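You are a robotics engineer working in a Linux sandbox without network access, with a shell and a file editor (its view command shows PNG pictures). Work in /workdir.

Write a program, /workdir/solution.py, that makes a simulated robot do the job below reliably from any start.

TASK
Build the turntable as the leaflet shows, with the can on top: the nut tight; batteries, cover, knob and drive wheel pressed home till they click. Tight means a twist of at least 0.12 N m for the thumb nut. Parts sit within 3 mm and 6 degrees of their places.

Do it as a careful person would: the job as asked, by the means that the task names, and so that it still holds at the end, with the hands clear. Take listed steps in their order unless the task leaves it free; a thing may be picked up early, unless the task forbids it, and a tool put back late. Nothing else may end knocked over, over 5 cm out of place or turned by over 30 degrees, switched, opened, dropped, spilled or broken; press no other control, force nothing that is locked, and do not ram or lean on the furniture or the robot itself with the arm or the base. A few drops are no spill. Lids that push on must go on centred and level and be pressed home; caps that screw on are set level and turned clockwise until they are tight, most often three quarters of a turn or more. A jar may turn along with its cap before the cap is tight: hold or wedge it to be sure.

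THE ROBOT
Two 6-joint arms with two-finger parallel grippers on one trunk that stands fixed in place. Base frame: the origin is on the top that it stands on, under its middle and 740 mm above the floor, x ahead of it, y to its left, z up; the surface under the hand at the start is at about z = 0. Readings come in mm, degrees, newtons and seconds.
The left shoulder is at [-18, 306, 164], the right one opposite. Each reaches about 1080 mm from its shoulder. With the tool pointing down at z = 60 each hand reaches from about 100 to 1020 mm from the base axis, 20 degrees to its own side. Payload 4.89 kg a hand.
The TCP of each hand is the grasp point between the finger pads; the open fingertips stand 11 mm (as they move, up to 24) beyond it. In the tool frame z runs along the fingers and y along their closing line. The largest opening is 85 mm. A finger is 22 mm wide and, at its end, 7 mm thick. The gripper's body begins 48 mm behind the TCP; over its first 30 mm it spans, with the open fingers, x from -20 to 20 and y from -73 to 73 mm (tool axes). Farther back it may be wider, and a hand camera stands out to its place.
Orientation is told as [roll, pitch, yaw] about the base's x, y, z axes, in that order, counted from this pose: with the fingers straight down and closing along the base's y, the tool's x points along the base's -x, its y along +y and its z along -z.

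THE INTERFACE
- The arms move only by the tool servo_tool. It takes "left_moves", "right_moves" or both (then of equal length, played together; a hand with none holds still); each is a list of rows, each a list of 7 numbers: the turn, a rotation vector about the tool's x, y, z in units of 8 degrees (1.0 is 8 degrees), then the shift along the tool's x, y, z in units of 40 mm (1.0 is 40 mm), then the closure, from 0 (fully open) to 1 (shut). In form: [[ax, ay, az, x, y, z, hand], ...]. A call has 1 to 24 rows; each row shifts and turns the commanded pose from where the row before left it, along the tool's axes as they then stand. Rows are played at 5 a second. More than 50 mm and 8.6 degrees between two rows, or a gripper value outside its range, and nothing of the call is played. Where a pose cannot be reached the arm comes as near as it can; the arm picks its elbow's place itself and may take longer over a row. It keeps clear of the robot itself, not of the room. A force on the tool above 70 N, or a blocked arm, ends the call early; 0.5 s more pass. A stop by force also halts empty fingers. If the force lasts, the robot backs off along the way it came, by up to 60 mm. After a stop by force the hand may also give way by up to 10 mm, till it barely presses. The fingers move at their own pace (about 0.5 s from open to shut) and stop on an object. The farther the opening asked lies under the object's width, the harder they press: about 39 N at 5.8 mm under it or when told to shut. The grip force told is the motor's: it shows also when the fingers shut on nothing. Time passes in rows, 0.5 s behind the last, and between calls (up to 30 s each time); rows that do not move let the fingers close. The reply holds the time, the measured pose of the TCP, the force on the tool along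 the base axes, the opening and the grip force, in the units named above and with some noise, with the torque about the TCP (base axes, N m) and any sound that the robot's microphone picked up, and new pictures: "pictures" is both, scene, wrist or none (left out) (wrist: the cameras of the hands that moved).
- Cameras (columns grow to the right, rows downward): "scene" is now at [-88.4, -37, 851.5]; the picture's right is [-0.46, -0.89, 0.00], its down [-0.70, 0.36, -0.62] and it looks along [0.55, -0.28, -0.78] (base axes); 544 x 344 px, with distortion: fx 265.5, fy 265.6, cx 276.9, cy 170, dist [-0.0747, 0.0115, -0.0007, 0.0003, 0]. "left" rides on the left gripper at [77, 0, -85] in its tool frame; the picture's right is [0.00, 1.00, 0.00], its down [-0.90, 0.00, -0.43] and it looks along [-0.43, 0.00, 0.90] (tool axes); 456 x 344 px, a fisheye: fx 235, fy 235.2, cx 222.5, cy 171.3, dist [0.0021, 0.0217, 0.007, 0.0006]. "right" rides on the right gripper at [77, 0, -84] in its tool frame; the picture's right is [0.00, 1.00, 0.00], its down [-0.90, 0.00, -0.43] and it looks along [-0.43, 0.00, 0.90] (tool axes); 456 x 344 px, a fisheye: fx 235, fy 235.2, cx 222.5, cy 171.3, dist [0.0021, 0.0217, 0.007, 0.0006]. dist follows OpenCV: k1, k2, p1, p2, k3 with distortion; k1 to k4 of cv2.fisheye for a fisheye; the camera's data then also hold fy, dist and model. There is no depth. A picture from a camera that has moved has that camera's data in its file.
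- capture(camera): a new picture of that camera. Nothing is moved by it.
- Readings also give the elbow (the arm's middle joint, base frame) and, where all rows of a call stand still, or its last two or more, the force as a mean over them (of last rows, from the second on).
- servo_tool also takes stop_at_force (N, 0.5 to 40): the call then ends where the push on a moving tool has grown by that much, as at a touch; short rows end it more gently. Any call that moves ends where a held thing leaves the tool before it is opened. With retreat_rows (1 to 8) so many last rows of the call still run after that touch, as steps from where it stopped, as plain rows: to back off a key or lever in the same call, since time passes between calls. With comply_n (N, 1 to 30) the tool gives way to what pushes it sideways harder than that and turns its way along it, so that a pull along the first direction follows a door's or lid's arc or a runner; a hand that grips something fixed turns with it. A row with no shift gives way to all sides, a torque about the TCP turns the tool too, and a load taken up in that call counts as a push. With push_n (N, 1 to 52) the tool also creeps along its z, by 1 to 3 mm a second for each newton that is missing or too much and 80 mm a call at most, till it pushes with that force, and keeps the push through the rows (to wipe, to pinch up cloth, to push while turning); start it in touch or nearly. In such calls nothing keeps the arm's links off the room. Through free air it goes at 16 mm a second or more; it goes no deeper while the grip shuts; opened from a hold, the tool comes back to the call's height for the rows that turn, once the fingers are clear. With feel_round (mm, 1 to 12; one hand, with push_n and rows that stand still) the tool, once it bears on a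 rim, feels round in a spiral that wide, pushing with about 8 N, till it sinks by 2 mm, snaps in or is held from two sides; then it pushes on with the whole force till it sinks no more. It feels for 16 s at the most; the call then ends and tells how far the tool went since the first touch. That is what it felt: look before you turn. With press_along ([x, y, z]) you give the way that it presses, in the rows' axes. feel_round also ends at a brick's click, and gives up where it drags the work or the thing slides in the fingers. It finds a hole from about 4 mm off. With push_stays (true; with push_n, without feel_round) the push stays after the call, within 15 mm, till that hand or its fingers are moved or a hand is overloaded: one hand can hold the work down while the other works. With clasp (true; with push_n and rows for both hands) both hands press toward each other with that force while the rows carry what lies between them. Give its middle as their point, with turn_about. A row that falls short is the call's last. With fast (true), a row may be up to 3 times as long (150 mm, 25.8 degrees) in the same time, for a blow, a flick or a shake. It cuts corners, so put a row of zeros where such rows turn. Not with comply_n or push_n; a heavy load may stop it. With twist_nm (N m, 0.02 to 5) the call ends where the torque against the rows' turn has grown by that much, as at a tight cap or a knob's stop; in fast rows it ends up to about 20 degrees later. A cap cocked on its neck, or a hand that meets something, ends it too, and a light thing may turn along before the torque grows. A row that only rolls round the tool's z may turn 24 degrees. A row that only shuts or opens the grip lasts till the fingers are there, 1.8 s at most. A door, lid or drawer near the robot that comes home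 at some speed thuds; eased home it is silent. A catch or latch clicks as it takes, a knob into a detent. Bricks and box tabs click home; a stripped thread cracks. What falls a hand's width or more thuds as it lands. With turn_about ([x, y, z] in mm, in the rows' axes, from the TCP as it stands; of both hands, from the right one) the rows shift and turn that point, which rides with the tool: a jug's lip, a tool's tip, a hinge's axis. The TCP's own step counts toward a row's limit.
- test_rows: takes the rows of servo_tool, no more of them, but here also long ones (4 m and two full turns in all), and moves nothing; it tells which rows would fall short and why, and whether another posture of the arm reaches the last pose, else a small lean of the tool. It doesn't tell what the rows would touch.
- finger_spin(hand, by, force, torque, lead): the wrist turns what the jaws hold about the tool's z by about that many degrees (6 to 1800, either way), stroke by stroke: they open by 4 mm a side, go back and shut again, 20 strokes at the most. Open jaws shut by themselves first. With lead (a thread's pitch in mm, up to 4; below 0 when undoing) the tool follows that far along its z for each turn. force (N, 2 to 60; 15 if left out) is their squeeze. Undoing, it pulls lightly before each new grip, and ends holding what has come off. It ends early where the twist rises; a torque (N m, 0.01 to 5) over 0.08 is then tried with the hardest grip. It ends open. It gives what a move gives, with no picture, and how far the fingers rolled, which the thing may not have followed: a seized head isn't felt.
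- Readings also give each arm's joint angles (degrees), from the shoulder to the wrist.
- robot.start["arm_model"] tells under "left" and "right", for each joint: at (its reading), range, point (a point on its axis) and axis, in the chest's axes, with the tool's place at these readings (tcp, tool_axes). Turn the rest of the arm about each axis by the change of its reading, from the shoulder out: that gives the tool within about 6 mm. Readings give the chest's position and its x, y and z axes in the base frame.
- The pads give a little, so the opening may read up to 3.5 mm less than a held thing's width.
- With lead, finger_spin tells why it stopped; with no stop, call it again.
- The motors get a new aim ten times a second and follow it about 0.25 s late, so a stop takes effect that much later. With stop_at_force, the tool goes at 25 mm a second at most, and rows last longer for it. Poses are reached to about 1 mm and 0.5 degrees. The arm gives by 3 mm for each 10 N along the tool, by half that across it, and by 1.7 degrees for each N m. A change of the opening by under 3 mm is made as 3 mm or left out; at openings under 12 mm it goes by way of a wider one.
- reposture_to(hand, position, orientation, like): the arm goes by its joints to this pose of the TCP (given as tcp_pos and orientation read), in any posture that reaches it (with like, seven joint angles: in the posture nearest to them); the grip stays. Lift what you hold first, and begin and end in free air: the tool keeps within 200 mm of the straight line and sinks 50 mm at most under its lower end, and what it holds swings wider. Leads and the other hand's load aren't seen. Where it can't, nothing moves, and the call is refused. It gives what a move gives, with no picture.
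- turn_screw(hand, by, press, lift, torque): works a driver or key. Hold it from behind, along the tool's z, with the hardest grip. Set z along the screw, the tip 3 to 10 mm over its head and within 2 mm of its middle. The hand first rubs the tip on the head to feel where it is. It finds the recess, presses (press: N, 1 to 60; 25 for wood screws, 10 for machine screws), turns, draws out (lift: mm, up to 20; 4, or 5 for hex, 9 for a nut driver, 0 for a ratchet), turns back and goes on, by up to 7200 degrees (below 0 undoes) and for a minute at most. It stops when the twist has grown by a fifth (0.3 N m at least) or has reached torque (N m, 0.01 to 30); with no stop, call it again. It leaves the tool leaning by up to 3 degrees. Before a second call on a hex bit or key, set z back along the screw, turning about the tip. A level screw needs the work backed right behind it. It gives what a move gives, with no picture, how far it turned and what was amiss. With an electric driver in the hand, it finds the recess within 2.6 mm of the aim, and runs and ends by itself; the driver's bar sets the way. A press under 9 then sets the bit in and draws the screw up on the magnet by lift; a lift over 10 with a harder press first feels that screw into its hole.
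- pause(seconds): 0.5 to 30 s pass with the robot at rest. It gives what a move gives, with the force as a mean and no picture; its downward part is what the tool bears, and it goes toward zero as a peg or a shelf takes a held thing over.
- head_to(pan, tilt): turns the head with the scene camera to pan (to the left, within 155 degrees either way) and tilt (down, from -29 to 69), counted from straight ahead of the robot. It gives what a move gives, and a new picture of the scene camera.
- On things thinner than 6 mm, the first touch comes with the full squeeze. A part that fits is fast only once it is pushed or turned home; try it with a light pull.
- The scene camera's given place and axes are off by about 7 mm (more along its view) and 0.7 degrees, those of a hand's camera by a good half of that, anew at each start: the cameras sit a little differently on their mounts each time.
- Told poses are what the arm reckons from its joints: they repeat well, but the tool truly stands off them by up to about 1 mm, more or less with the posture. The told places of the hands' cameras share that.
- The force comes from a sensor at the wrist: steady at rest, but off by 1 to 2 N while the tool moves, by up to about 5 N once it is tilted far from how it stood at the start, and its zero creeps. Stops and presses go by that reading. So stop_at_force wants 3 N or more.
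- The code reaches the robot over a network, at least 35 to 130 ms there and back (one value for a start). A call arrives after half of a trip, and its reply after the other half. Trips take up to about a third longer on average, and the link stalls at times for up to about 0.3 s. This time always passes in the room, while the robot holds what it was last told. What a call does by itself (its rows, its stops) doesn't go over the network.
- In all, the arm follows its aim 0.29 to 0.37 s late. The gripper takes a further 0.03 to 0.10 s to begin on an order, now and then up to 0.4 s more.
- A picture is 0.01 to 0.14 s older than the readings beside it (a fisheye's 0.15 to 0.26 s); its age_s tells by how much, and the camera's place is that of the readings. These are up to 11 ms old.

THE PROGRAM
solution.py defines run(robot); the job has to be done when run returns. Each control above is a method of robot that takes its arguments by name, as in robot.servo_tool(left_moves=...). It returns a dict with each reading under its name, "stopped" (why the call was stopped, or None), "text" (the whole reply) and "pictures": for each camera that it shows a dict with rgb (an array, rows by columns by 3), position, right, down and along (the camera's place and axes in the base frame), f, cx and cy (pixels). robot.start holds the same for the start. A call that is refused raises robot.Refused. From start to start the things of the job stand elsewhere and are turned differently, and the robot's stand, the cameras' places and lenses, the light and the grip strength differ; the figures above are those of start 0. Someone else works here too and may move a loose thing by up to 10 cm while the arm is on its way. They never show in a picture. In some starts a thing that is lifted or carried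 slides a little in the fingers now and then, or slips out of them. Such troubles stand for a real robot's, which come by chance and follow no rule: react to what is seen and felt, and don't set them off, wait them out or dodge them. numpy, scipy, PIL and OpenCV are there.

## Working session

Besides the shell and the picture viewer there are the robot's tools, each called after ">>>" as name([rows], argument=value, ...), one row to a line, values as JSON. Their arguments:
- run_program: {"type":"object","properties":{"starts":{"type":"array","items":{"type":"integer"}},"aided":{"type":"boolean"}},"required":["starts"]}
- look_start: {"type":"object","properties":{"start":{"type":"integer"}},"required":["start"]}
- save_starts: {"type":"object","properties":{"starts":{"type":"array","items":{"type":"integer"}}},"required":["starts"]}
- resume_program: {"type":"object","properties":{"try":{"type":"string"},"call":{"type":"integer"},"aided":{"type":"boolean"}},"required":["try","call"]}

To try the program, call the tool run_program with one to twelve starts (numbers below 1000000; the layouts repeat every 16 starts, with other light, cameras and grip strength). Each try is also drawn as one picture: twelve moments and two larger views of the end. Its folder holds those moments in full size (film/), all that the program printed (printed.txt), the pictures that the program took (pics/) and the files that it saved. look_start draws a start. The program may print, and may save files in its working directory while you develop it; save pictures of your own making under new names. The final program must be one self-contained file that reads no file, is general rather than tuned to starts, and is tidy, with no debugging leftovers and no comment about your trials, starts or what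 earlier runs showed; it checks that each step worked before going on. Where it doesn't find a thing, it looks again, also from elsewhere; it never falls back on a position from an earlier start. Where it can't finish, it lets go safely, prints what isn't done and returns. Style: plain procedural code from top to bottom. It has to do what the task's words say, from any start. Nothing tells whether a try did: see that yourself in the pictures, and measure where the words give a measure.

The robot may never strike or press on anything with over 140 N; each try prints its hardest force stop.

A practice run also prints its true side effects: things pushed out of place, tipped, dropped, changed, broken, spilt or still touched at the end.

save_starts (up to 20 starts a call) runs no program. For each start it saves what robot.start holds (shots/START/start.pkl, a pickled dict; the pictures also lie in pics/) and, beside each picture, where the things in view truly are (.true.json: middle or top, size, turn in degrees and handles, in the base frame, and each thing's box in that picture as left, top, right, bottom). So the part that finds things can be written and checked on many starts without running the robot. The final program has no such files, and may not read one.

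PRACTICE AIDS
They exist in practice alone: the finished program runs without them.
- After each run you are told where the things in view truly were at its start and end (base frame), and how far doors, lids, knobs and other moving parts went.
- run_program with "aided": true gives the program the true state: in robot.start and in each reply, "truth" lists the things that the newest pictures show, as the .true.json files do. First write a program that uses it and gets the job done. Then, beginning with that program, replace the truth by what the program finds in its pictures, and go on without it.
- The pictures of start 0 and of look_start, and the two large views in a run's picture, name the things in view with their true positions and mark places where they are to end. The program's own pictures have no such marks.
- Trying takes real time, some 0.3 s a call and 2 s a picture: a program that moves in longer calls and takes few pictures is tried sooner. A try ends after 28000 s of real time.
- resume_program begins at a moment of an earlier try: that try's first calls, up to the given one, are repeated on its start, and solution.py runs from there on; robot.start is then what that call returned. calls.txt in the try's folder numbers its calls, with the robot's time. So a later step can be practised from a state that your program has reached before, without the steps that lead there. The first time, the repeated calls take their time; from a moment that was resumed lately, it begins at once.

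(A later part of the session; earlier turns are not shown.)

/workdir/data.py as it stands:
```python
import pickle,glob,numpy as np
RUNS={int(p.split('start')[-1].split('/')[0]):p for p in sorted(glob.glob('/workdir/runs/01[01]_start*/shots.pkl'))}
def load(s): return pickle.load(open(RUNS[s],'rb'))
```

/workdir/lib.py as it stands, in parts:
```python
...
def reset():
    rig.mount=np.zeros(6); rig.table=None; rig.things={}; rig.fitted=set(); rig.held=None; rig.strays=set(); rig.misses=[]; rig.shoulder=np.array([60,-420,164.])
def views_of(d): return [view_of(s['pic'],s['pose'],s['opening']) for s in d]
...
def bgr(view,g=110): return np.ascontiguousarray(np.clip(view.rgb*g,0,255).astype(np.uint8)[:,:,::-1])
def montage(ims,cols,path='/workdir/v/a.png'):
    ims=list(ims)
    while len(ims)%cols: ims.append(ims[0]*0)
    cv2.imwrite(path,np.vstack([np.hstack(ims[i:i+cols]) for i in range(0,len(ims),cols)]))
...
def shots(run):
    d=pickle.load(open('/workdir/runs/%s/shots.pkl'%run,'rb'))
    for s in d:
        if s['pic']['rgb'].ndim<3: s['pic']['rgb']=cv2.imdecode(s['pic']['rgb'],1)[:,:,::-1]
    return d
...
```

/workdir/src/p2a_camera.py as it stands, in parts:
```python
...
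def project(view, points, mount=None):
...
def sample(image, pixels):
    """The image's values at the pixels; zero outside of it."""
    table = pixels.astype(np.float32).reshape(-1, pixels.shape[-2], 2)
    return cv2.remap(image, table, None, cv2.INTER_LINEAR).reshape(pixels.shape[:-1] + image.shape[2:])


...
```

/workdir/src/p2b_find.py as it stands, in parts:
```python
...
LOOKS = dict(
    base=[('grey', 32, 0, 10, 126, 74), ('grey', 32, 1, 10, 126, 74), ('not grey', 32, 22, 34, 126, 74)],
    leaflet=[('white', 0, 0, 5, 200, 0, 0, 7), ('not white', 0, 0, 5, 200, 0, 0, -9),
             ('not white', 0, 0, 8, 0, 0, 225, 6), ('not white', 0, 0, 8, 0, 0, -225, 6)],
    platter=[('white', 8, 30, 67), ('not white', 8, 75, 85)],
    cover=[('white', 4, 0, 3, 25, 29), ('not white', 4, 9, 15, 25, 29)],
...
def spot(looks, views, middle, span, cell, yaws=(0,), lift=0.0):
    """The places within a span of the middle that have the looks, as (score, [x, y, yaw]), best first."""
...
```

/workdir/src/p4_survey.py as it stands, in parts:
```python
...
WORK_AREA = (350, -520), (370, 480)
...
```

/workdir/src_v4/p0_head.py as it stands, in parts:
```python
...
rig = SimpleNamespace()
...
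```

>>> run_program(starts=[63,76,77,78,79,95,70,74,68,86,90,111])

```text
start 63: the program ran to its end; ended at 954 s after 610 calls; force stops 0; side effects: none; picture: runs/038_start63/film.png
truly, at the start (base frame, mm): turntable base middle [319.0, -536.0, 40.0], turned -110.0 degrees; motor middle [94.0, -705.0, 21.0], turned -167.0 degrees; roller middle [233.0, -175.0, 16.0], turned -92.0 degrees; roller middle [231.0, -219.0, 16.0], turned -92.0 degrees; roller middle [230.0, -263.0, 16.0], turned -92.0 degrees; roller middle [228.0, -307.0, 16.0], turned -92.0 degrees; ball bearing middle [35.0, -754.0, 5.0], turned 146.0 degrees; platter middle [433.0, -286.0, 11.0], turned -177.0 degrees; plinth middle [366.0, -751.0, 20.0], turned 169.0 degrees; display can middle [378.0, -874.0, 64.0], turned -87.0 degrees; battery middle [168.0, -194.0, 15.0], turned -92.0 degrees; battery middle [165.0, -282.0, 15.0], turned -92.0 degrees; battery cover middle [251.0, -897.0, 8.0], turned -119.0 degrees; speed knob middle [92.0, -649.0, 9.0], turned 174.0 degrees; drive wheel middle [41.0, -658.0, 6.0], turned -171.0 degrees; thumb nut middle [176.0, -729.0, 6.0], turned 141.0 degrees
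truly, at the end (base frame, mm): turntable base middle [318.0, -535.0, 40.0], turned -110.0 degrees; roller middle [320.0, -531.0, 41.0], turned 70.0 degrees; roller middle [384.0, -501.0, 41.0], turned 160.0 degrees; roller middle [290.0, -466.0, 41.0], turned 160.0 degrees; roller middle [354.0, -436.0, 41.0], turned 70.0 degrees; platter middle [336.0, -483.0, 60.0], turned 148.0 degrees; plinth middle [337.0, -484.0, 77.0], turned -166.0 degrees; display can middle [337.0, -483.0, 154.0], turned -46.0 degrees; battery middle [336.0, -635.0, 21.0], turned -110.0 degrees; battery middle [312.0, -626.0, 21.0], turned -110.0 degrees; battery cover middle [324.0, -631.0, 38.0], turned -110.0 degrees; speed knob middle [243.0, -601.0, 43.0], turned -146.0 degrees; drive wheel middle [369.0, -559.0, 52.0], turned -116.0 degrees; turntable leaflet middle [556.0, -629.0, 133.0], turned -99.0 degrees; trivet base middle [330.0, 275.0, 9.0], turned -97.0 degrees; trivet leaflet middle [615.0, 227.0, 133.0], turned -97.0 degrees
done

start 76: the program ran to its end; ended at 1033 s after 617 calls; force stops 0; side effects: none; picture: runs/038_start76/film.png
truly, at the start (base frame, mm): turntable base middle [327.0, -493.0, 40.0], turned -98.0 degrees; motor middle [178.0, -679.0, 21.0], turned 152.0 degrees; roller middle [255.0, -138.0, 16.0], turned -99.0 degrees; roller middle [248.0, -181.0, 16.0], turned -99.0 degrees; roller middle [242.0, -225.0, 16.0], turned -99.0 degrees; roller middle [235.0, -268.0, 16.0], turned -99.0 degrees; ball bearing middle [110.0, -780.0, 5.0], turned -156.0 degrees; platter middle [416.0, -236.0, 11.0], turned -173.0 degrees; plinth middle [390.0, -741.0, 20.0], turned 154.0 degrees; display can middle [392.0, -850.0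, 64.0], turned -104.0 degrees; battery middle [188.0, -149.0, 15.0], turned -99.0 degrees; battery middle [175.0, -236.0, 15.0], turned -99.0 degrees; battery cover middle [268.0, -877.0, 8.0], turned -91.0 degrees; speed knob middle [278.0, -680.0, 9.0], turned -161.0 degrees; drive wheel middle [114.0, -723.0, 6.0], turned 152.0 degrees; thumb nut middle [330.0, -676.0, 6.0], turned -178.0 degrees
truly, at the end (base frame, mm): turntable base middle [326.0, -492.0, 40.0], turned -97.0 degrees; motor middle [381.0, -505.0, 35.0], turned -155.0 degrees; roller middle [339.0, -388.0, 41.0], turned 83.0 degrees; roller middle [326.0, -487.0, 41.0], turned 83.0 degrees; roller middle [382.0, -444.0, 41.0], turned 173.0 degrees; roller middle [283.0, -431.0, 41.0], turned 173.0 degrees; platter middle [333.0, -438.0, 60.0], turned 135.0 degrees; plinth middle [333.0, -437.0, 77.0], turned 176.0 degrees; display can middle [333.0, -437.0, 154.0], turned -82.0 degrees; battery middle [365.0, -586.0, 21.0], turned -97.0 degrees; battery middle [340.0, -583.0, 21.0], turned -98.0 degrees; battery cover middle [352.0, -584.0, 38.0], turned -98.0 degrees; speed knob middle [267.0, -573.0, 43.0], turned 147.0 degrees; drive wheel middle [381.0, -505.0, 52.0], turned -141.0 degrees; thumb nut middle [333.0, -438.0, 78.0], turned -119.0 degrees; trivet leaflet middle [558.0, 303.0, 133.0], turned -89.0 degrees
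Trouble: the bearing slipped out.
done

start 77: the program ran to its end; ended at 992 s after 613 calls; force stops 0; side effects: none; picture: runs/038_start77/film.png
truly, at the start (base frame, mm): turntable base middle [356.0, -498.0, 40.0], turned -97.0 degrees; motor middle [164.0, -655.0, 21.0], turned 180.0 degrees; roller middle [267.0, -171.0, 16.0], turned -111.0 degrees; roller middle [251.0, -212.0, 16.0], turned -111.0 degrees; roller middle [236.0, -253.0, 16.0], turned -111.0 degrees; roller middle [220.0, -294.0, 16.0], turned -111.0 degrees; ball bearing middle [162.0, -747.0, 5.0], turned -141.0 degrees; platter middle [386.0, -251.0, 11.0], turned 180.0 degrees; plinth middle [424.0, -716.0, 20.0], turned -169.0 degrees; display can middle [440.0, -822.0, 64.0], turned -92.0 degrees; battery middle [199.0, -169.0, 15.0], turned -111.0 degrees; battery middle [168.0, -251.0, 15.0], turned -111.0 degrees; battery cover middle [318.0, -854.0, 8.0], turned -76.0 degrees; speed knob middle [285.0, -771.0, 9.0], turned 165.0 degrees; drive wheel middle [231.0, -693.0, 6.0], turned -164.0 degrees; thumb nut middle [295.0, -686.0, 6.0], turned 167.0 degrees
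truly, at the end (base frame, mm): turntable base middle [355.0, -497.0, 40.0], turned -96.0 degrees; roller middle [367.0, -393.0, 41.0], turned 84.0 degrees; roller middle [356.0, -493.0, 41.0], turned 83.0 degrees; roller middle [312.0, -437.0, 41.0], turned 173.0 degrees; roller middle [411.0, -448.0, 41.0], turned 173.0 degrees; platter middle [361.0, -442.0, 60.0], turned 144.0 degrees; plinth middle [361.0, -443.0, 77.0], turned -160.0 degrees; display can middle [361.0, -442.0, 154.0], turned -68.0 degrees; battery middle [395.0, -590.0, 21.0], turned -97.0 degrees; battery middle [370.0, -587.0, 21.0], turned -97.0 degrees; battery cover middle [383.0, -589.0, 38.0], turned -97.0 degrees; speed knob middle [297.0, -579.0, 43.0], turned 175.0 degrees; drive wheel middle [410.0, -509.0, 52.0], turned -155.0 degrees; thumb nut middle [361.0, -442.0, 78.0], turned -133.0 degrees; trivet leaflet middle [596.0, 302.0, 133.0], turned -90.0 degrees; trivet base middle [307.0, 316.0, 9.0], turned -90.0 degrees
Trouble: the roller 2 has been moved.
done

start 78: the program ran to its end; ended at 956 s after 618 calls; force stops 0; side effects: none; picture: runs/038_start78/film.png
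truly, at the start (base frame, mm): turntable base middle [437.0, -453.0, 40.0], turned -98.0 degrees; motor middle [159.0, -528.0, 21.0], turned 166.0 degrees; roller middle [187.0, -180.0, 16.0], turned -54.0 degrees; roller middle [213.0, -216.0, 16.0], turned -54.0 degrees; roller middle [239.0, -251.0, 16.0], turned -54.0 degrees; roller middle [265.0, -287.0, 16.0], turned -54.0 degrees; ball bearing middle [350.0, -643.0, 5.0], turned -171.0 degrees; platter middle [474.0, -164.0, 11.0], turned 159.0 degrees; plinth middle [414.0, -685.0, 20.0], turned 171.0 degrees; display can middle [534.0, -751.0, 64.0], turned -114.0 degrees; battery middle [149.0, -236.0, 15.0], turned -54.0 degrees; battery middle [200.0, -307.0, 15.0], turned -54.0 degrees; battery cover middle [449.0, -821.0, 8.0], turned -72.0 degrees; speed knob middle [256.0, -704.0, 9.0], turned 165.0 degrees; drive wheel middle [303.0, -700.0, 6.0], turned -175.0 degrees; thumb nut middle [273.0, -617.0, 6.0], turned -142.0 degrees
truly, at the end (base frame, mm): turntable base middle [436.0, -452.0, 40.0], turned -97.0 degrees; roller middle [449.0, -349.0, 41.0], turned -97.0 degrees; roller middle [437.0, -447.0, 41.0], turned -97.0 degrees; roller middle [394.0, -392.0, 41.0], turned -8.0 degrees; roller middle [493.0, -404.0, 41.0], turned -8.0 degrees; ball bearing middle [443.0, -398.0, 44.0], turned -132.0 degrees; platter middle [443.0, -398.0, 60.0], turned 123.0 degrees; plinth middle [443.0, -398.0, 77.0], turned -154.0 degrees; display can middle [443.0, -397.0, 154.0], turned -90.0 degrees; battery middle [450.0, -543.0, 21.0], turned -97.0 degrees; battery middle [475.0, -546.0, 21.0], turned -97.0 degrees; battery cover middle [463.0, -544.0, 38.0], turned -97.0 degrees; speed knob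 middle [377.0, -534.0, 43.0], turned 142.0 degrees; drive wheel middle [491.0, -464.0, 52.0], turned -122.0 degrees; turntable leaflet middle [664.0, -476.0, 133.0], turned -89.0 degrees; trivet leaflet middle [604.0, 353.0, 133.0], turned -88.0 degrees
Trouble: the plinth is not where it was.
done

start 79: the program ran to its end; ended at 1047 s after 642 calls; force stops 0; side effects: none; picture: runs/038_start79/film.png
truly, at the start (base frame, mm): turntable base middle [319.0, -536.0, 40.0], turned -110.0 degrees; motor middle [94.0, -705.0, 21.0], turned -167.0 degrees; roller middle [233.0, -175.0, 16.0], turned -92.0 degrees; roller middle [231.0, -219.0, 16.0], turned -92.0 degrees; roller middle [230.0, -263.0, 16.0], turned -92.0 degrees; roller middle [228.0, -307.0, 16.0], turned -92.0 degrees; ball bearing middle [35.0, -754.0, 5.0], turned 146.0 degrees; platter middle [433.0, -286.0, 11.0], turned -177.0 degrees; plinth middle [366.0, -751.0, 20.0], turned 169.0 degrees; display can middle [378.0, -874.0, 64.0], turned -87.0 degrees; battery middle [168.0, -194.0, 15.0], turned -92.0 degrees; battery middle [165.0, -282.0, 15.0], turned -92.0 degrees; battery cover middle [251.0, -897.0, 8.0], turned -119.0 degrees; speed knob middle [92.0, -649.0, 9.0], turned 174.0 degrees; drive wheel middle [41.0, -658.0, 6.0], turned -171.0 degrees; thumb nut middle [176.0, -729.0, 6.0], turned 141.0 degrees
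truly, at the end (base frame, mm): turntable base middle [319.0, -536.0, 40.0], turned -111.0 degrees; roller middle [320.0, -531.0, 41.0], turned 69.0 degrees; roller middle [385.0, -502.0, 41.0], turned 160.0 degrees; roller middle [292.0, -467.0, 41.0], turned 159.0 degrees; roller middle [355.0, -438.0, 41.0], turned 69.0 degrees; ball bearing middle [35.0, -754.0, 5.0], turned 146.0 degrees; platter middle [433.0, -286.0, 11.0], turned -177.0 degrees; plinth middle [366.0, -751.0, 20.0], turned 169.0 degrees; display can middle [378.0, -874.0, 64.0], turned -87.0 degrees; battery middle [335.0, -636.0, 21.0], turned -111.0 degrees; battery middle [312.0, -627.0, 21.0], turned -111.0 degrees; trivet frame middle [345.0, 17.0, 6.0], turned -97.0 degrees; long black tile middle [214.0, -26.0, 4.0], turned -92.0 degrees; long beige tile middle [227.0, 81.0, 4.0], turned -95.0 degrees; parts board middle [195.0, -239.0, 5.0], turned -93.0 degrees; trivet base middle [330.0, 275.0, 9.0], turned -97.0 degrees
Trouble: the bearing is not where it was.
Trouble: the bearing was not found.
FAILED the bearing was not found [359.7 -81.9  61.  161.5  -0.    0. ]

start 95: the program ran to its end; ended at 960 s after 634 calls; force stops 0; side effects: none; picture: runs/038_start95/film.png
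truly, at the start (base frame, mm): turntable base middle [319.0, -536.0, 40.0], turned -110.0 degrees; motor middle [94.0, -705.0, 21.0], turned -167.0 degrees; roller middle [233.0, -175.0, 16.0], turned -92.0 degrees; roller middle [231.0, -219.0, 16.0], turned -92.0 degrees; roller middle [230.0, -263.0, 16.0], turned -92.0 degrees; roller middle [228.0, -307.0, 16.0], turned -92.0 degrees; ball bearing middle [35.0, -754.0, 5.0], turned 146.0 degrees; platter middle [433.0, -286.0, 11.0], turned -177.0 degrees; plinth middle [366.0, -751.0, 20.0], turned 169.0 degrees; display can middle [378.0, -874.0, 64.0], turned -87.0 degrees; battery middle [168.0, -194.0, 15.0], turned -92.0 degrees; battery middle [165.0, -282.0, 15.0], turned -92.0 degrees; battery cover middle [251.0, -897.0, 8.0], turned -119.0 degrees; speed knob middle [92.0, -649.0, 9.0], turned 174.0 degrees; drive wheel middle [41.0, -658.0, 6.0], turned -171.0 degrees; thumb nut middle [176.0, -729.0, 6.0], turned 141.0 degrees
truly, at the end (base frame, mm): turntable base middle [318.0, -535.0, 40.0], turned -110.0 degrees; roller middle [320.0, -531.0, 41.0], turned 70.0 degrees; roller middle [355.0, -436.0, 41.0], turned 70.0 degrees; roller middle [291.0, -466.0, 41.0], turned 160.0 degrees; roller middle [384.0, -501.0, 41.0], turned 160.0 degrees; platter middle [337.0, -484.0, 60.0], turned 148.0 degrees; plinth middle [337.0, -483.0, 77.0], turned -128.0 degrees; display can middle [337.0, -483.0, 154.0], turned -47.0 degrees; battery middle [335.0, -635.0, 21.0], turned -110.0 degrees; battery middle [312.0, -626.0, 21.0], turned -110.0 degrees; battery cover middle [323.0, -631.0, 38.0], turned -110.0 degrees; speed knob middle [243.0, -601.0, 43.0], turned -146.0 degrees; drive wheel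 middle [369.0, -559.0, 52.0], turned -116.0 degrees; turntable leaflet middle [556.0, -629.0, 133.0], turned -99.0 degrees; trivet base middle [330.0, 275.0, 9.0], turned -97.0 degrees; trivet leaflet middle [615.0, 227.0, 133.0], turned -97.0 degrees
Trouble: the plinth is not where it was.
done

start 70: the program ran to its end; ended at 1003 s after 645 calls; force stops 0; side effects: none; picture: runs/038_start70/film.png
truly, at the start (base frame, mm): turntable base middle [283.0, -513.0, 40.0], turned -80.0 degrees; motor middle [63.0, -604.0, 21.0], turned -170.0 degrees; roller middle [262.0, -126.0, 16.0], turned -88.0 degrees; roller middle [264.0, -170.0, 16.0], turned -88.0 degrees; roller middle [265.0, -214.0, 16.0], turned -88.0 degrees; roller middle [266.0, -258.0, 16.0], turned -88.0 degrees; ball bearing middle [83.0, -708.0, 5.0], turned -156.0 degrees; platter middle [382.0, -212.0, 11.0], turned 177.0 degrees; plinth middle [322.0, -765.0, 20.0], turned 160.0 degrees; display can middle [354.0, -879.0, 64.0], turned -80.0 degrees; battery middle [199.0, -150.0, 15.0], turned -88.0 degrees; battery middle [201.0, -238.0, 15.0], turned -88.0 degrees; battery cover middle [244.0, -870.0, 8.0], turned -92.0 degrees; speed knob middle [124.0, -627.0, 9.0], turned -163.0 degrees; drive wheel middle [257.0, -701.0, 6.0], turned -179.0 degrees; thumb nut middle [199.0, -703.0, 6.0], turned -173.0 degrees
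truly, at the end (base frame, mm): turntable base middle [296.0, -515.0, 40.0], turned -83.0 degrees; roller middle [296.0, -511.0, 41.0], turned 97.0 degrees; roller middle [283.0, -411.0, 41.0], turned 97.0 degrees; roller middle [339.0, -454.0, 41.0], turned -173.0 degrees; roller middle [240.0, -467.0, 41.0], turned -173.0 degrees; platter middle [289.0, -461.0, 60.0], turned 79.0 degrees; plinth middle [289.0, -462.0, 77.0], turned 151.0 degrees; display can middle [289.0, -462.0, 154.0], turned -43.0 degrees; battery middle [358.0, -596.0, 21.0], turned -83.0 degrees; battery middle [333.0, -599.0, 21.0], turned -83.0 degrees; battery cover middle [345.0, -598.0, 38.0], turned -83.0 degrees; speed knob middle [260.0, -609.0, 43.0], turned -171.0 degrees; trivet leaflet middle [592.0, 269.0, 133.0], turned -93.0 degrees; turntable leaflet middle [518.0, -587.0, 133.0], turned -94.0 degrees; trivet base middle [305.0, 301.0, 9.0], turned -93.0 degrees; trivet frame middle [334.0, 44.0, 6.0], turned -93.0 degrees
Trouble: the battery 2 slipped out.
done

start 74: the program ran to its end; ended at 1101 s after 705 calls; force stops 0; side effects: none; picture: runs/038_start74/film.png
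truly, at the start (base frame, mm): turntable base middle [292.0, -494.0, 40.0], turned -79.0 degrees; motor middle [144.0, -649.0, 21.0], turned 153.0 degrees; roller middle [222.0, -166.0, 16.0], turned -110.0 degrees; roller middle [207.0, -208.0, 16.0], turned -110.0 degrees; roller middle [192.0, -249.0, 16.0], turned -110.0 degrees; roller middle [177.0, -290.0, 16.0], turned -110.0 degrees; ball bearing middle [192.0, -688.0, 5.0], turned 160.0 degrees; platter middle [535.0, -282.0, 11.0], turned -178.0 degrees; plinth middle [399.0, -723.0, 20.0], turned -146.0 degrees; display can middle [441.0, -839.0, 64.0], turned -119.0 degrees; battery middle [155.0, -165.0, 15.0], turned -110.0 degrees; battery middle [124.0, -248.0, 15.0], turned -110.0 degrees; battery cover middle [343.0, -841.0, 8.0], turned -88.0 degrees; speed knob middle [244.0, -748.0, 9.0], turned -180.0 degrees; drive wheel middle [239.0, -677.0, 6.0], turned 179.0 degrees; thumb nut middle [304.0, -696.0, 6.0], turned 174.0 degrees
truly, at the end (base frame, mm): turntable base middle [301.0, -496.0, 40.0], turned -82.0 degrees; platter middle [294.0, -441.0, 60.0], turned 91.0 degrees; plinth middle [293.0, -442.0, 77.0], turned -168.0 degrees; display can middle [293.0, -442.0, 154.0], turned -95.0 degrees; battery cover middle [351.0, -578.0, 38.0], turned -82.0 degrees; speed knob middle [266.0, -590.0, 43.0], turned -171.0 degrees; trivet leaflet middle [567.0, 316.0, 133.0], turned -89.0 degrees; trivet base middle [278.0, 326.0, 9.0], turned -89.0 degrees; trivet frame middle [328.0, 72.0, 6.0], turned -89.0 degrees; parts board middle [168.0, -217.0, 5.0], turned -110.0 degrees; turntable leaflet middle [602.0, -620.0, 133.0], turned -94.0 degrees; long beige tile middle [202.0, 119.0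, 4.0], turned -87.0 degrees; long grey tile middle [362.0, 512.0, 4.0], turned -84.0 degrees
Trouble: the battery 1 slipped out.
Trouble: the platter slipped out.
done

start 68: the program ran to its end; ended at 1032 s after 610 calls; force stops 0; side effects: none; picture: runs/038_start68/film.png
truly, at the start (base frame, mm): turntable base middle [326.0, -529.0, 40.0], turned -105.0 degrees; motor middle [77.0, -654.0, 21.0], turned -178.0 degrees; roller middle [214.0, -149.0, 16.0], turned -59.0 degrees; roller middle [236.0, -187.0, 16.0], turned -59.0 degrees; roller middle [259.0, -225.0, 16.0], turned -59.0 degrees; roller middle [282.0, -262.0, 16.0], turned -59.0 degrees; ball bearing middle [122.0, -847.0, 5.0], turned 175.0 degrees; platter middle [456.0, -249.0, 11.0], turned 169.0 degrees; plinth middle [359.0, -745.0, 20.0], turned 137.0 degrees; display can middle [388.0, -838.0, 64.0], turned -76.0 degrees; battery middle [170.0, -201.0, 15.0], turned -59.0 degrees; battery middle [216.0, -277.0, 15.0], turned -59.0 degrees; battery cover middle [269.0, -887.0, 8.0], turned -78.0 degrees; speed knob middle [113.0, -729.0, 9.0], turned -180.0 degrees; drive wheel middle [289.0, -730.0, 6.0], turned -176.0 degrees; thumb nut middle [192.0, -736.0, 6.0], turned -175.0 degrees
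truly, at the end (base frame, mm): turntable base middle [324.0, -529.0, 40.0], turned -105.0 degrees; roller middle [351.0, -427.0, 41.0], turned 75.0 degrees; roller middle [325.0, -524.0, 41.0], turned -104.0 degrees; roller middle [387.0, -488.0, 41.0], turned -14.0 degrees; roller middle [290.0, -463.0, 41.0], turned -15.0 degrees; platter middle [338.0, -476.0, 60.0], turned 117.0 degrees; plinth middle [338.0, -476.0, 77.0], turned -146.0 degrees; display can middle [337.0, -476.0, 154.0], turned -60.0 degrees; battery middle [351.0, -626.0, 21.0], turned -105.0 degrees; battery middle [326.0, -620.0, 21.0], turned -104.0 degrees; battery cover middle [339.0, -623.0, 38.0], turned -105.0 degrees; speed knob middle [255.0, -602.0, 43.0], turned -149.0 degrees; drive wheel middle [378.0, -548.0, 52.0], turned 155.0 degrees; trivet leaflet middle [608.0, 244.0, 133.0], turned -94.0 degrees; trivet base middle [321.0, 280.0, 9.0], turned -94.0 degrees; turntable leaflet middle [578.0, -635.0, 133.0], turned -90.0 degrees
Trouble: the platter slipped out.
done

start 86: the program ran to its end; ended at 1024 s after 631 calls; force stops 0; side effects: none; picture: runs/038_start86/film.png
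truly, at the start (base frame, mm): turntable base middle [283.0, -513.0, 40.0], turned -80.0 degrees; motor middle [63.0, -604.0, 21.0], turned -170.0 degrees; roller middle [262.0, -126.0, 16.0], turned -88.0 degrees; roller middle [264.0, -170.0, 16.0], turned -88.0 degrees; roller middle [265.0, -214.0, 16.0], turned -88.0 degrees; roller middle [266.0, -258.0, 16.0], turned -88.0 degrees; ball bearing middle [83.0, -708.0, 5.0], turned -156.0 degrees; platter middle [382.0, -212.0, 11.0], turned 177.0 degrees; plinth middle [322.0, -765.0, 20.0], turned 160.0 degrees; display can middle [354.0, -879.0, 64.0], turned -80.0 degrees; battery middle [199.0, -150.0, 15.0], turned -88.0 degrees; battery middle [201.0, -238.0, 15.0], turned -88.0 degrees; battery cover middle [244.0, -870.0, 8.0], turned -92.0 degrees; speed knob middle [124.0, -627.0, 9.0], turned -163.0 degrees; drive wheel middle [257.0, -701.0, 6.0], turned -179.0 degrees; thumb nut middle [199.0, -703.0, 6.0], turned -173.0 degrees
truly, at the end (base frame, mm): turntable base middle [298.0, -437.0, 40.0], turned -83.0 degrees; roller middle [340.0, -376.0, 41.0], turned -172.0 degrees; roller middle [285.0, -333.0, 41.0], turned 97.0 degrees; roller middle [297.0, -432.0, 41.0], turned 97.0 degrees; roller middle [241.0, -389.0, 41.0], turned -173.0 degrees; platter middle [291.0, -382.0, 60.0], turned 94.0 degrees; plinth middle [290.0, -382.0, 77.0], turned 167.0 degrees; display can middle [290.0, -382.0, 154.0], turned -28.0 degrees; battery middle [359.0, -518.0, 21.0], turned -83.0 degrees; battery middle [334.0, -521.0, 21.0], turned -83.0 degrees; battery cover middle [346.0, -519.0, 38.0], turned -83.0 degrees; speed knob middle [261.0, -530.0, 43.0], turned -140.0 degrees; drive wheel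 middle [354.0, -435.0, 52.0], turned -172.0 degrees; trivet leaflet middle [592.0, 269.0, 133.0], turned -93.0 degrees; trivet base middle [305.0, 301.0, 9.0], turned -93.0 degrees; parts board middle [229.0, -193.0, 5.0], turned -89.0 degrees
done

start 90: the program ran to its end; ended at 995 s after 627 calls; force stops 0; side effects: none; picture: runs/038_start90/film.png
truly, at the start (base frame, mm): turntable base middle [292.0, -494.0, 40.0], turned -79.0 degrees; motor middle [144.0, -649.0, 21.0], turned 153.0 degrees; roller middle [222.0, -166.0, 16.0], turned -110.0 degrees; roller middle [207.0, -208.0, 16.0], turned -110.0 degrees; roller middle [192.0, -249.0, 16.0], turned -110.0 degrees; roller middle [177.0, -290.0, 16.0], turned -110.0 degrees; ball bearing middle [192.0, -688.0, 5.0], turned 160.0 degrees; platter middle [535.0, -282.0, 11.0], turned -178.0 degrees; plinth middle [399.0, -723.0, 20.0], turned -146.0 degrees; display can middle [441.0, -839.0, 64.0], turned -119.0 degrees; battery middle [155.0, -165.0, 15.0], turned -110.0 degrees; battery middle [124.0, -248.0, 15.0], turned -110.0 degrees; battery cover middle [343.0, -841.0, 8.0], turned -88.0 degrees; speed knob middle [244.0, -748.0, 9.0], turned -180.0 degrees; drive wheel middle [239.0, -677.0, 6.0], turned 179.0 degrees; thumb nut middle [304.0, -696.0, 6.0], turned 174.0 degrees
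truly, at the end (base frame, mm): turntable base middle [301.0, -496.0, 40.0], turned -82.0 degrees; roller middle [286.0, -392.0, 41.0], turned 99.0 degrees; roller middle [300.0, -491.0, 41.0], turned 99.0 degrees; roller middle [342.0, -434.0, 41.0], turned -172.0 degrees; roller middle [244.0, -449.0, 41.0], turned -172.0 degrees; platter middle [293.0, -442.0, 60.0], turned 102.0 degrees; plinth middle [293.0, -441.0, 77.0], turned -167.0 degrees; display can middle [292.0, -441.0, 154.0], turned -96.0 degrees; battery middle [364.0, -575.0, 21.0], turned -82.0 degrees; battery cover middle [351.0, -577.0, 38.0], turned -81.0 degrees; speed knob middle [266.0, -590.0, 43.0], turned -169.0 degrees; trivet leaflet middle [567.0, 316.0, 133.0], turned -89.0 degrees; trivet base middle [278.0, 326.0, 9.0], turned -89.0 degrees; trivet frame middle [328.0, 72.0, 6.0], turned -89.0 degrees; parts board middle [168.0, -216.0, 5.0], turned -110.0 degrees; long beige tile middle [202.0, 119.0, 4.0], turned -87.0 degrees
Trouble: the knob is not where it was.
done

start 111: the program ran to its end; ended at 1081 s after 666 calls; force stops 0; side effects: none; picture: runs/038_start111/film.png
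truly, at the start (base frame, mm): turntable base middle [319.0, -536.0, 40.0], turned -110.0 degrees; motor middle [94.0, -705.0, 21.0], turned -167.0 degrees; roller middle [233.0, -175.0, 16.0], turned -92.0 degrees; roller middle [231.0, -219.0, 16.0], turned -92.0 degrees; roller middle [230.0, -263.0, 16.0], turned -92.0 degrees; roller middle [228.0, -307.0, 16.0], turned -92.0 degrees; ball bearing middle [35.0, -754.0, 5.0], turned 146.0 degrees; platter middle [433.0, -286.0, 11.0], turned -177.0 degrees; plinth middle [366.0, -751.0, 20.0], turned 169.0 degrees; display can middle [378.0, -874.0, 64.0], turned -87.0 degrees; battery middle [168.0, -194.0, 15.0], turned -92.0 degrees; battery middle [165.0, -282.0, 15.0], turned -92.0 degrees; battery cover middle [251.0, -897.0, 8.0], turned -119.0 degrees; speed knob middle [92.0, -649.0, 9.0], turned 174.0 degrees; drive wheel middle [41.0, -658.0, 6.0], turned -171.0 degrees; thumb nut middle [176.0, -729.0, 6.0], turned 141.0 degrees
truly, at the end (base frame, mm): turntable base middle [318.0, -535.0, 40.0], turned -110.0 degrees; roller middle [320.0, -531.0, 41.0], turned 70.0 degrees; roller middle [384.0, -500.0, 41.0], turned 160.0 degrees; roller middle [291.0, -466.0, 41.0], turned 160.0 degrees; roller middle [355.0, -436.0, 41.0], turned 69.0 degrees; platter middle [337.0, -484.0, 60.0], turned 148.0 degrees; plinth middle [337.0, -484.0, 77.0], turned 178.0 degrees; display can middle [337.0, -484.0, 154.0], turned -47.0 degrees; battery middle [336.0, -635.0, 21.0], turned -110.0 degrees; battery middle [312.0, -627.0, 21.0], turned -111.0 degrees; battery cover middle [324.0, -631.0, 38.0], turned -110.0 degrees; speed knob middle [243.0, -601.0, 43.0], turned -146.0 degrees; drive wheel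 middle [369.0, -560.0, 52.0], turned -116.0 degrees; turntable leaflet middle [556.0, -629.0, 133.0], turned -99.0 degrees; trivet base middle [330.0, 275.0, 9.0], turned -97.0 degrees; trivet leaflet middle [615.0, 227.0, 133.0], turned -97.0 degrees
Trouble: the roller 3 has been moved.
Trouble: the plinth slipped out.
done
```

```bash
cd /workdir; grep "survey {" runs/038_start79/log.txt | sed 's/array(//g; s/  */ /g' | grep -o "'bearing.*"; sed 's/array(//g; s/  */ /g' runs/038_start79/log.txt | grep "bearing" | grep -v "survey {" | cut -c1-140 | head -24; cat > t38.py <<'E'
from lib import *
ims=[]
for s in (79,63,95,111):
    d=shots(f'038_start{s}'); reset(); V=views_of(d[:5]); rig.mount=d[14]['mount']
    print(s,[(round(float(q),2),p[:2].tolist()) for q,p in spot(LOOKS['bearing'],V,*WORK_AREA,2)[:4]])
    p=np.array([35,-754,8.])
    for v in V[:3]:
        c=project(v,p); w=40*v.focal[0]/np.linalg.norm(p-v.place); print('  ',c, sample(v.clear,c[None]))
        ims.append(cv2.remap(bgr(v),(c+(np.indices((200,200)).T/100-1)*w).astype(np.float32),None,cv2.INTER_CUBIC))
montage(ims,6)
E
python t38.py
```

```text
'bearing': [386., -62., 0., 0.])}
[51] plan bearing ([386. , -62. , 26.1, 30. , 0. , 0. ]), [ 337.9, -484.5, 64.8, -35.7, 0. , 0. ]))
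[52] TROUBLE the bearing is not where it was [386.1 -61.9 93.5 30. 0. 0. ]
[62] examine bearing [396. -74. 12.] 0.29 [393.8 -70.4 2.2] [ 9. -99. 11.]
[62] examine bearing [354. -70. 12.] 0.28 [370.7 -67.9 3. ] [ -4. -99. 11.]
[66] examine bearing [402. -24. 12.] 0.34 [398.2 -15.4 2.7] [100. -2. 6.]
[66] examine bearing [396. -74. 12.] 0.32 [395.2 -70.8 2.6] [ 88. -21. 43.]
[70] examine bearing [394. -74. 12.] 0.36 [396.4 -57.7 0.8] [95. -5. 31.]
[70] examine bearing [322. -66. 12.] 0.27 [337.3 -73. 2.5] [ -3. 100. 5.]
[74] examine bearing [322. -66. 12.] 0.28 [330.4 -62.9 2.7] [ 4. -100. 4.]
[74] examine bearing [354. -70. 12.] 0.3 [359.8 -66.5 2.3] [ 5. -99. 11.]
[80] survey again ['bearing'] {'bearing': [ 34., -756., 0., 0.])}
[84] examine bearing [402. -20. 12.] 0.31 [398.3 -19.9 2.6] [99. -1. 11.]
[84] examine bearing [396. -74. 12.] 0.32 [394.8 -70.8 3.5] [ 88. -19. 43.]
[88] examine bearing [396. -74. 12.] 0.31 [394.4 -71.3 4.1] [ 88. -17. 43.]
[88] examine bearing [350. -70. 12.] 0.28 [365.3 -76.6 2.4] [ -6. 100. 1.]
[92] examine bearing [402. -26. 12.] 0.33 [395.7 -40.6 2.8] [100. -3. 6.]
[92] examine bearing [406. 12. 12.] 0.32 [402.4 19.4 3.1] [100. -6. 7.]
[96] examine bearing [354. -70. 12.] 0.28 [368.9 -67.2 2.6] [ 3. -100. 7.]
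[96] examine bearing [314. -66. 12.] 0.27 [314.9 -70.3 2.6] [-7. 99. 8.]
[96] TROUBLE the bearing was not found [375.5 -84.7 61. 159.7 -0. 0. ]
[106] examine bearing [396. -74. 12.] 0.32 [393.9 -60.3 3.3] [99. -4. 14.]
[106] examine bearing [354. -70. 12.] 0.3 [369.9 -67.5 2.8] [ -4. -99. 11.]
[110] examine bearing [402. -28. 12.] 0.32 [399. -12.3 3.1] [100. -3. 9.]
[110] examine bearing [396. -74. 12.] 0.32 [394.5 -70.7 2.9] [ 89. -22. 40.]
79 [(0.32, [166.0, -174.0]), (0.3, [166.0, -212.0]), (0.3, [638.0, -442.0]), (0.3, [164.0, -264.0])]
   [243.26  77.28] [1.]
   [229.48 -26.19] [0.]
   [ 88.8  -37.51] [0.]
63 [(0.84, [36.0, -754.0]), (0.36, [692.0, -626.0]), (0.28, [388.0, -62.0]), (0.28, [170.0, -174.0])]
   [245.47  78.57] [1.]
   [231.17 -25.98] [0.]
   [ 90.03 -38.01] [0.]
95 [(0.7, [34.0, -756.0]), (0.34, [686.0, -624.0]), (0.29, [654.0, -428.0]), (0.28, [636.0, -440.0])]
   [245.48  78.46] [1.]
   [231.75 -24.56] [0.]
   [ 91.86 -37.49] [0.]
111 [(0.68, [36.0, -756.0]), (0.33, [692.0, -624.0]), (0.32, [622.0, -556.0]), (0.29, [614.0, -568.0])]
   [244.96  78.78] [1.]
   [232.69 -24.25] [0.]
   [ 91.75 -37.6 ] [0.]
```

View /workdir/v/a.png

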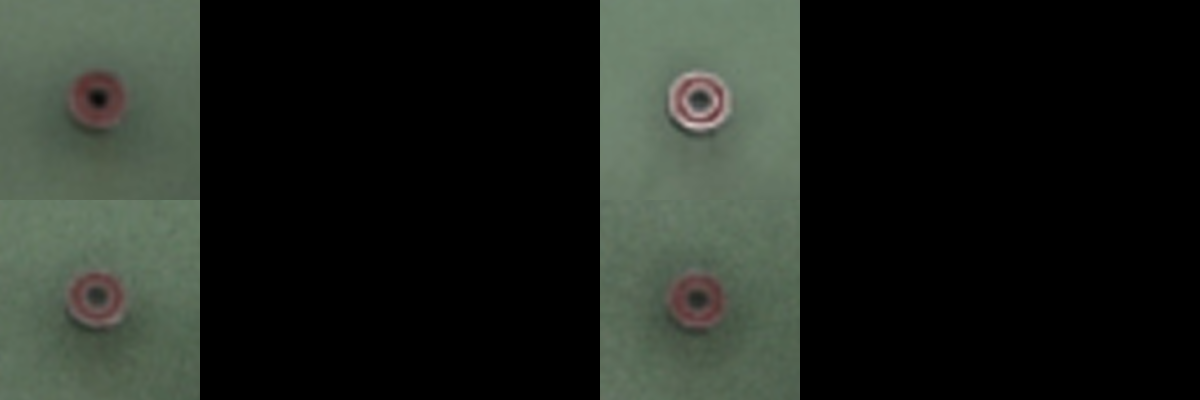

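```bash
cd /workdir && ls && wc -l src/*.py && cat src/p2b_find.py
```

```text
__pycache__
cal.pkl
cal0.npy
data.py
ed.py
exp
final_034.py
fitgeo.py
geo.py
kin.py
lg.sh
lib.py
mk.sh
mkfinal.sh
mkres.py
mont.py
o1.txt
o2.txt
pics
reachfit.py
reachfit2.py
runs
sh2.py
shots
show.py
solution.py
src
src_v1
src_v2
src_v3
src_v4
start0
summ.py
t1.py
t10.py
t11.py
t12.py
t13.py
t14.py
t15.py
t16.py
t17.py
t18.py
t19.py
t2.py
t20.py
t21.py
t22.py
t23.py
t24.py
t25.py
t26.py
t27.py
t28.py
t29.py
t3.py
t30.py
t31.py
t32.py
t33.py
t34.py
t35.py
t36.py
t37.py
t38.py
t4.py
t5.py
t6.py
t7.py
t8.py
t9.py
v
   35 src/dev.py
   23 src/p0_head.py
  136 src/p1_motion.py
  148 src/p2a_camera.py
  141 src/p2b_find.py
  109 src/p2c_pose.py
  182 src/p3_plan.py
  178 src/p4_survey.py
  115 src/p5_pick.py
  105 src/p6_begin.py
  145 src/p6_seat.py
  216 src/p6_stray.py
   16 src/p7_run.py
   50 src/pc_const.py
 1599 total


# ---------------------------------------------------------------- finding things

# Colours as ranges of log(red / green), log(blue / green) and log(brightness), the table's brightness being 1.
COLOURS = dict(
    table=((-0.24, -0.09), (-0.28, -0.1), (-2, 1)), red=((0.65, 2), (-0.3, 0.1), (-2, 1)),
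    yellow=((0, 0.42), (-2, -0.5), (-2, 1)), black=((-0.06, 0.12), (-0.45, 0.1), (-3, -0.55)),
    dark=((-0.11, 0.12), (-0.2, 0.1), (-3, -0.9)), hole=((-2, 2), (-2, 2), (-3, -1.6)), rose=((0.1, 0.7), (-0.2, 0.03), (-1, 0.6)),
    steel=((-0.04, 0.1), (-0.17, 0.04), (-0.7, 1)), bronze=((0.06, 0.32), (-1, -0.2), (-2, 1)),
    purple=((0.13, 0.7), (0.04, 0.4), (-2, 0.3)), cream=((0.03, 0.1), (-0.18, -0.09), (0, 1)),
    white=((-0.04, 0.05), (-0.07, 0.03), (0.15, 1)), blue=((-1.5, -0.02), (0.12, 1.5), (-2, 1)),
    brown=((0.04, 0.5), (-0.5, -0.09), (-2, 1)), grey=((-0.05, 0.02), (-0.01, 0.08), (-0.8, 0.2)))

# How things look from above, as patches: colour ('not' before it for any other), height, the range of distances
# from a core, and that core's half length, half width and middle.
LOOKS = dict(
    base=[('grey', 32, 0, 10, 126, 74), ('grey', 32, 1, 10, 126, 74), ('not grey', 32, 22, 34, 126, 74)],
    leaflet=[('white', 0, 0, 5, 200, 0, 0, 7), ('not white', 0, 0, 5, 200, 0, 0, -9),
             ('not white', 0, 0, 8, 0, 0, 225, 6), ('not white', 0, 0, 8, 0, 0, -225, 6)],
    platter=[('white', 8, 30, 67), ('not white', 8, 75, 85)],
    cover=[('white', 4, 0, 3, 25, 29), ('not white', 4, 9, 15, 25, 29)],
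    can=[('cream', 128, 0, 20), ('not cream', 128, 28, 36), ('brown', 50, 0, 15)],
    plinth=[('purple', 38, 0, 26), ('not purple', 38, 36, 44)],
    battery=[('blue', 17, 0, 5, 19, 0), ('not blue', 17, 11, 15, 19, 0)],
    knob=[('red', 17, 0, 10), ('not red', 17, 18, 24)],
    wheel=[('yellow', 11, 0, 4.5), ('black', 11, 8.5, 11.5), ('not black', 11, 18, 24)],
    nut=[('yellow', 12, 0, 7), ('yellow', 12, 8, 11.5), ('not yellow', 12, 17, 23)],
    motor=[('bronze', 31, 0, 3), ('steel', 30, 7, 11.5), ('table', 30, 17, 24)],
    roller=[('yellow', 18, 0, 2, 3, 4), ('not yellow', 18, 7, 12, 3, 4), ('not black', 18, 4, 8, 3, 4)],
    bearing=[('not rose', 10, 0, 2.5), ('not bronze', 10, 0, 3.5), ('rose', 10, 6, 10), ('not rose', 10, 16, 22),
             ('not red', 10, 0, 4)])
LOOKS_TIPPED = dict(
    can=[[('brown', 30, 0, 15), ('not brown', 30, 75, 85)]],
    wheel=[[('dark', 12, 0, 6), ('not dark', 12, 19, 25)]],
    motor=[[('steel', 15, 0, 9), ('not steel', 15, 26, 32)], [('bronze', 12, 0, 3), ('not bronze', 12, 8, 14)]],
    bearing=[[('not table', 16, 0, 5), ('table', 16, 18, 24)], [('rose', 12, 0, 5), ('not rose', 12, 18, 24)]])
LOOKALIKES = [{'battery'}, {'cover', 'platter'}, {'knob', 'wheel', 'nut', 'bearing', 'motor', 'roller'}]


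def likeness(view, colour):
    """How much each pixel is of the colour, from 0 to 1."""
    if colour.startswith('not '):
        return 1 - likeness(view, colour[4:])
    if colour not in view.colours:
        low, high = np.array(COLOURS[colour], np.float32).T
        outside = np.maximum(np.maximum(low - view.tones, view.tones - high), 0) / np.float32([0.04, 0.04, 0.25])
        view.colours[colour] = np.exp(-np.sum(outside ** 2, axis=2))
    return view.colours[colour]


def spot(looks, views, middle, span, cell, yaws=(0,), lift=0.0):
    """The places within a span of the middle that have the looks, as (score, [x, y, yaw]), best first."""
    patches = [patch + (0,) * (8 - len(patch)) for patch in looks]
    rim = int(max(np.hypot(a + abs(u), b + abs(v)) + far for _, _, _, far, a, b, u, v in patches) / cell) + 1
    xs, ys = (centre + cell * np.arange(-(half // cell) - rim, half // cell + rim + 1)
              for centre, half in zip(middle[:2], np.broadcast_to(span, 2)))
    plans = {}
    for height in {patch[1] for patch in patches}:
        points = np.stack(np.broadcast_arrays(xs[:, None], ys, height + lift), -1)
        for view in views:
            pixels, rays = project(view, points), points - view.place
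            weight = sample(view.clear, pixels) * (rays[..., 2] ** 2 / np.sum(rays ** 2, axis=2)) ** 2
            for colour in {patch[0] for patch in patches if patch[1] == height}:
                both = np.float32([weight * sample(likeness(view, colour), pixels), weight])
                plans[colour, height] = plans.get((colour, height), 0) + both
    around = np.stack(np.broadcast_arrays(*(cell * np.indices((2 * rim + 1,) * 2) - cell * rim), 0), -1)
    scores = []
    for yaw in yaws:
        along, aside, _ = to_frame([0, 0, yaw], around).transpose(2, 0, 1)
        score = 1.0
        for colour, height, near, far, a, b, u, v in patches:
            gap = np.hypot(np.maximum(abs(along - u) - a, 0), np.maximum(abs(aside - v) - b, 0))
            kernel = np.float32((gap >= near) & (gap <= far))
            like, weight = (cv2.filter2D(plan, -1, kernel / kernel.sum())[rim:-rim, rim:-rim] for plan in plans[colour, height])
            score = score * np.clip(like / (weight + 0.02), 0, 1)
        scores.append(score)
    best, turn = np.max(scores, axis=0), np.argmax(scores, axis=0)
    peaks = np.argwhere((best == ndimage.maximum_filter(best, int(24 / cell))) & (best > 0.02))
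    found = [(best[i, j], np.array([xs[rim + i], ys[rim + j], yaws[turn[i, j]]], float)) for i, j in peaks]
    return sorted(found, key=lambda peak: -peak[0])


# The parts as stacks of cylinders (from, to, radius) along their own z, or their x for those that lie.
SHAPES = dict(
    battery=[(-24.25, 24.25, 6.6)], roller=[(-5.5, 5.5, 7.4)], knob=[(0, 16, 11.75)], nut=[(0, 12, 12.1)],
    wheel=[(0, 10, 11.75), (11.25, 11.25, 7.4)], bearing=[(10.5, 10.5, 9.5), (10.5, 10.5, 6.5)],
    motor=[(0, 28, 12.25), (28, 32, 4.25)], plinth=[(0, 39.5, 27.75), (39.5, 39.5, 23.25)],
    can=[(0, 104.5, 22.5), (104.5, 125, 18.5)], platter=[(0, 8.5, 70), (8.5, 21.5, 17.75), (21.5, 21.5, 4)])
PLATES = [(0, 0, 5.5, 30.75, 35), (0, 0, 15, 15.75, 6.25)]


def outline(name, eye):
    """Points and tangents of the edges that a part shows to an eye, all in the part's own frame."""
    if name == 'cover':
        return map(np.vstack, zip(*(box_outline(*plate, 2, 2) for plate in PLATES)))
    order = [2, 0, 1] if name in ('battery', 'roller') else [0, 1, 2]
    eye = eye[np.argsort(order)]
    pieces = []
    for low, high, radius in SHAPES[name]:
        for end, faces_eye in {low: eye[2] < low, high: eye[2] > high}.items():
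            points, tangents = ring_outline(0, 0, end, radius, int(min(4 * radius, 90)))
            shown = faces_eye | (points[:, :2] @ eye[:2] > radius ** 2)
            pieces.append((points[shown], tangents[shown]))
        if np.hypot(*eye[:2]) > 1.5 * radius:
            turn = np.degrees(np.arccos(radius / np.hypot(*eye[:2])))
            heights = np.arange(low + 1, high, 1.5 if order[0] else 3)[:, None] * UP
            for side in (-turn, turn):
                edge = radius * heading(np.degrees(np.arctan2(eye[1], eye[0])) + side)
                pieces.append((edge + heights, 0 * heights + UP))
    return (np.vstack(part)[:, order] for part in zip(*pieces))


def trace(name, view, origin, frame, shifts, turns=()):
    """Fit a part's outline to a view, within the given shifts and turns (vectors, as long as they may be).

    Returns how well its edges show, from 0 to 1, and the part's origin and axes.
    """
    moves = np.array([np.r_[shift, 0, 0, 0] for shift in shifts] + [np.r_[0, 0, 0, turn] for turn in turns], float)
    steps = np.arange(-24, 24.1, 0.25)
    for share in (1, 0.3, 0.1):
        points, tangents = outline(name, (camera_frame(view)[1] - origin) @ frame)
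        points = points @ frame.T
        pixels, normals = across(view, origin + points, tangents @ frame.T)
        strips = pixels[:, None] + steps[:, None] * normals[:, None]
        slope = ndimage.gaussian_filter1d(sample(view.tones, strips), 2.0, 1, order=1) * [4, 4, 3]
        clear = ndimage.minimum_filter1d(sample(view.clear, strips), 9, 1) > 0.9
        strength = np.linalg.norm(slope, axis=2)
        strength = np.where(clear, strength / (strength + 0.1), 0.15)
        rates = [np.sum((project(view, origin + points + 0.01 * (move[:3] + np.cross(np.radians(move[3:]), points)))
                         - pixels) * normals, axis=1) / 0.01 for move in moves]
        trials = share * (np.indices((21,) * len(moves)).reshape(len(moves), -1).T / 10 - 1)
        at = np.stack(np.broadcast_arrays((trials @ rates - steps[0]) / 0.25, np.arange(len(points))), -1)
        scores = sample(strength.astype(np.float32), at).mean(axis=1)
        best = trials[scores.argmax()] @ moves
        origin, frame = origin + best[:3], Rotation.from_rotvec(best[3:], degrees=True).as_matrix() @ frame
    return scores.max(), origin, frame


def level(yaw):
    return np.array([heading(yaw), heading(yaw + 90), UP]).T
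```

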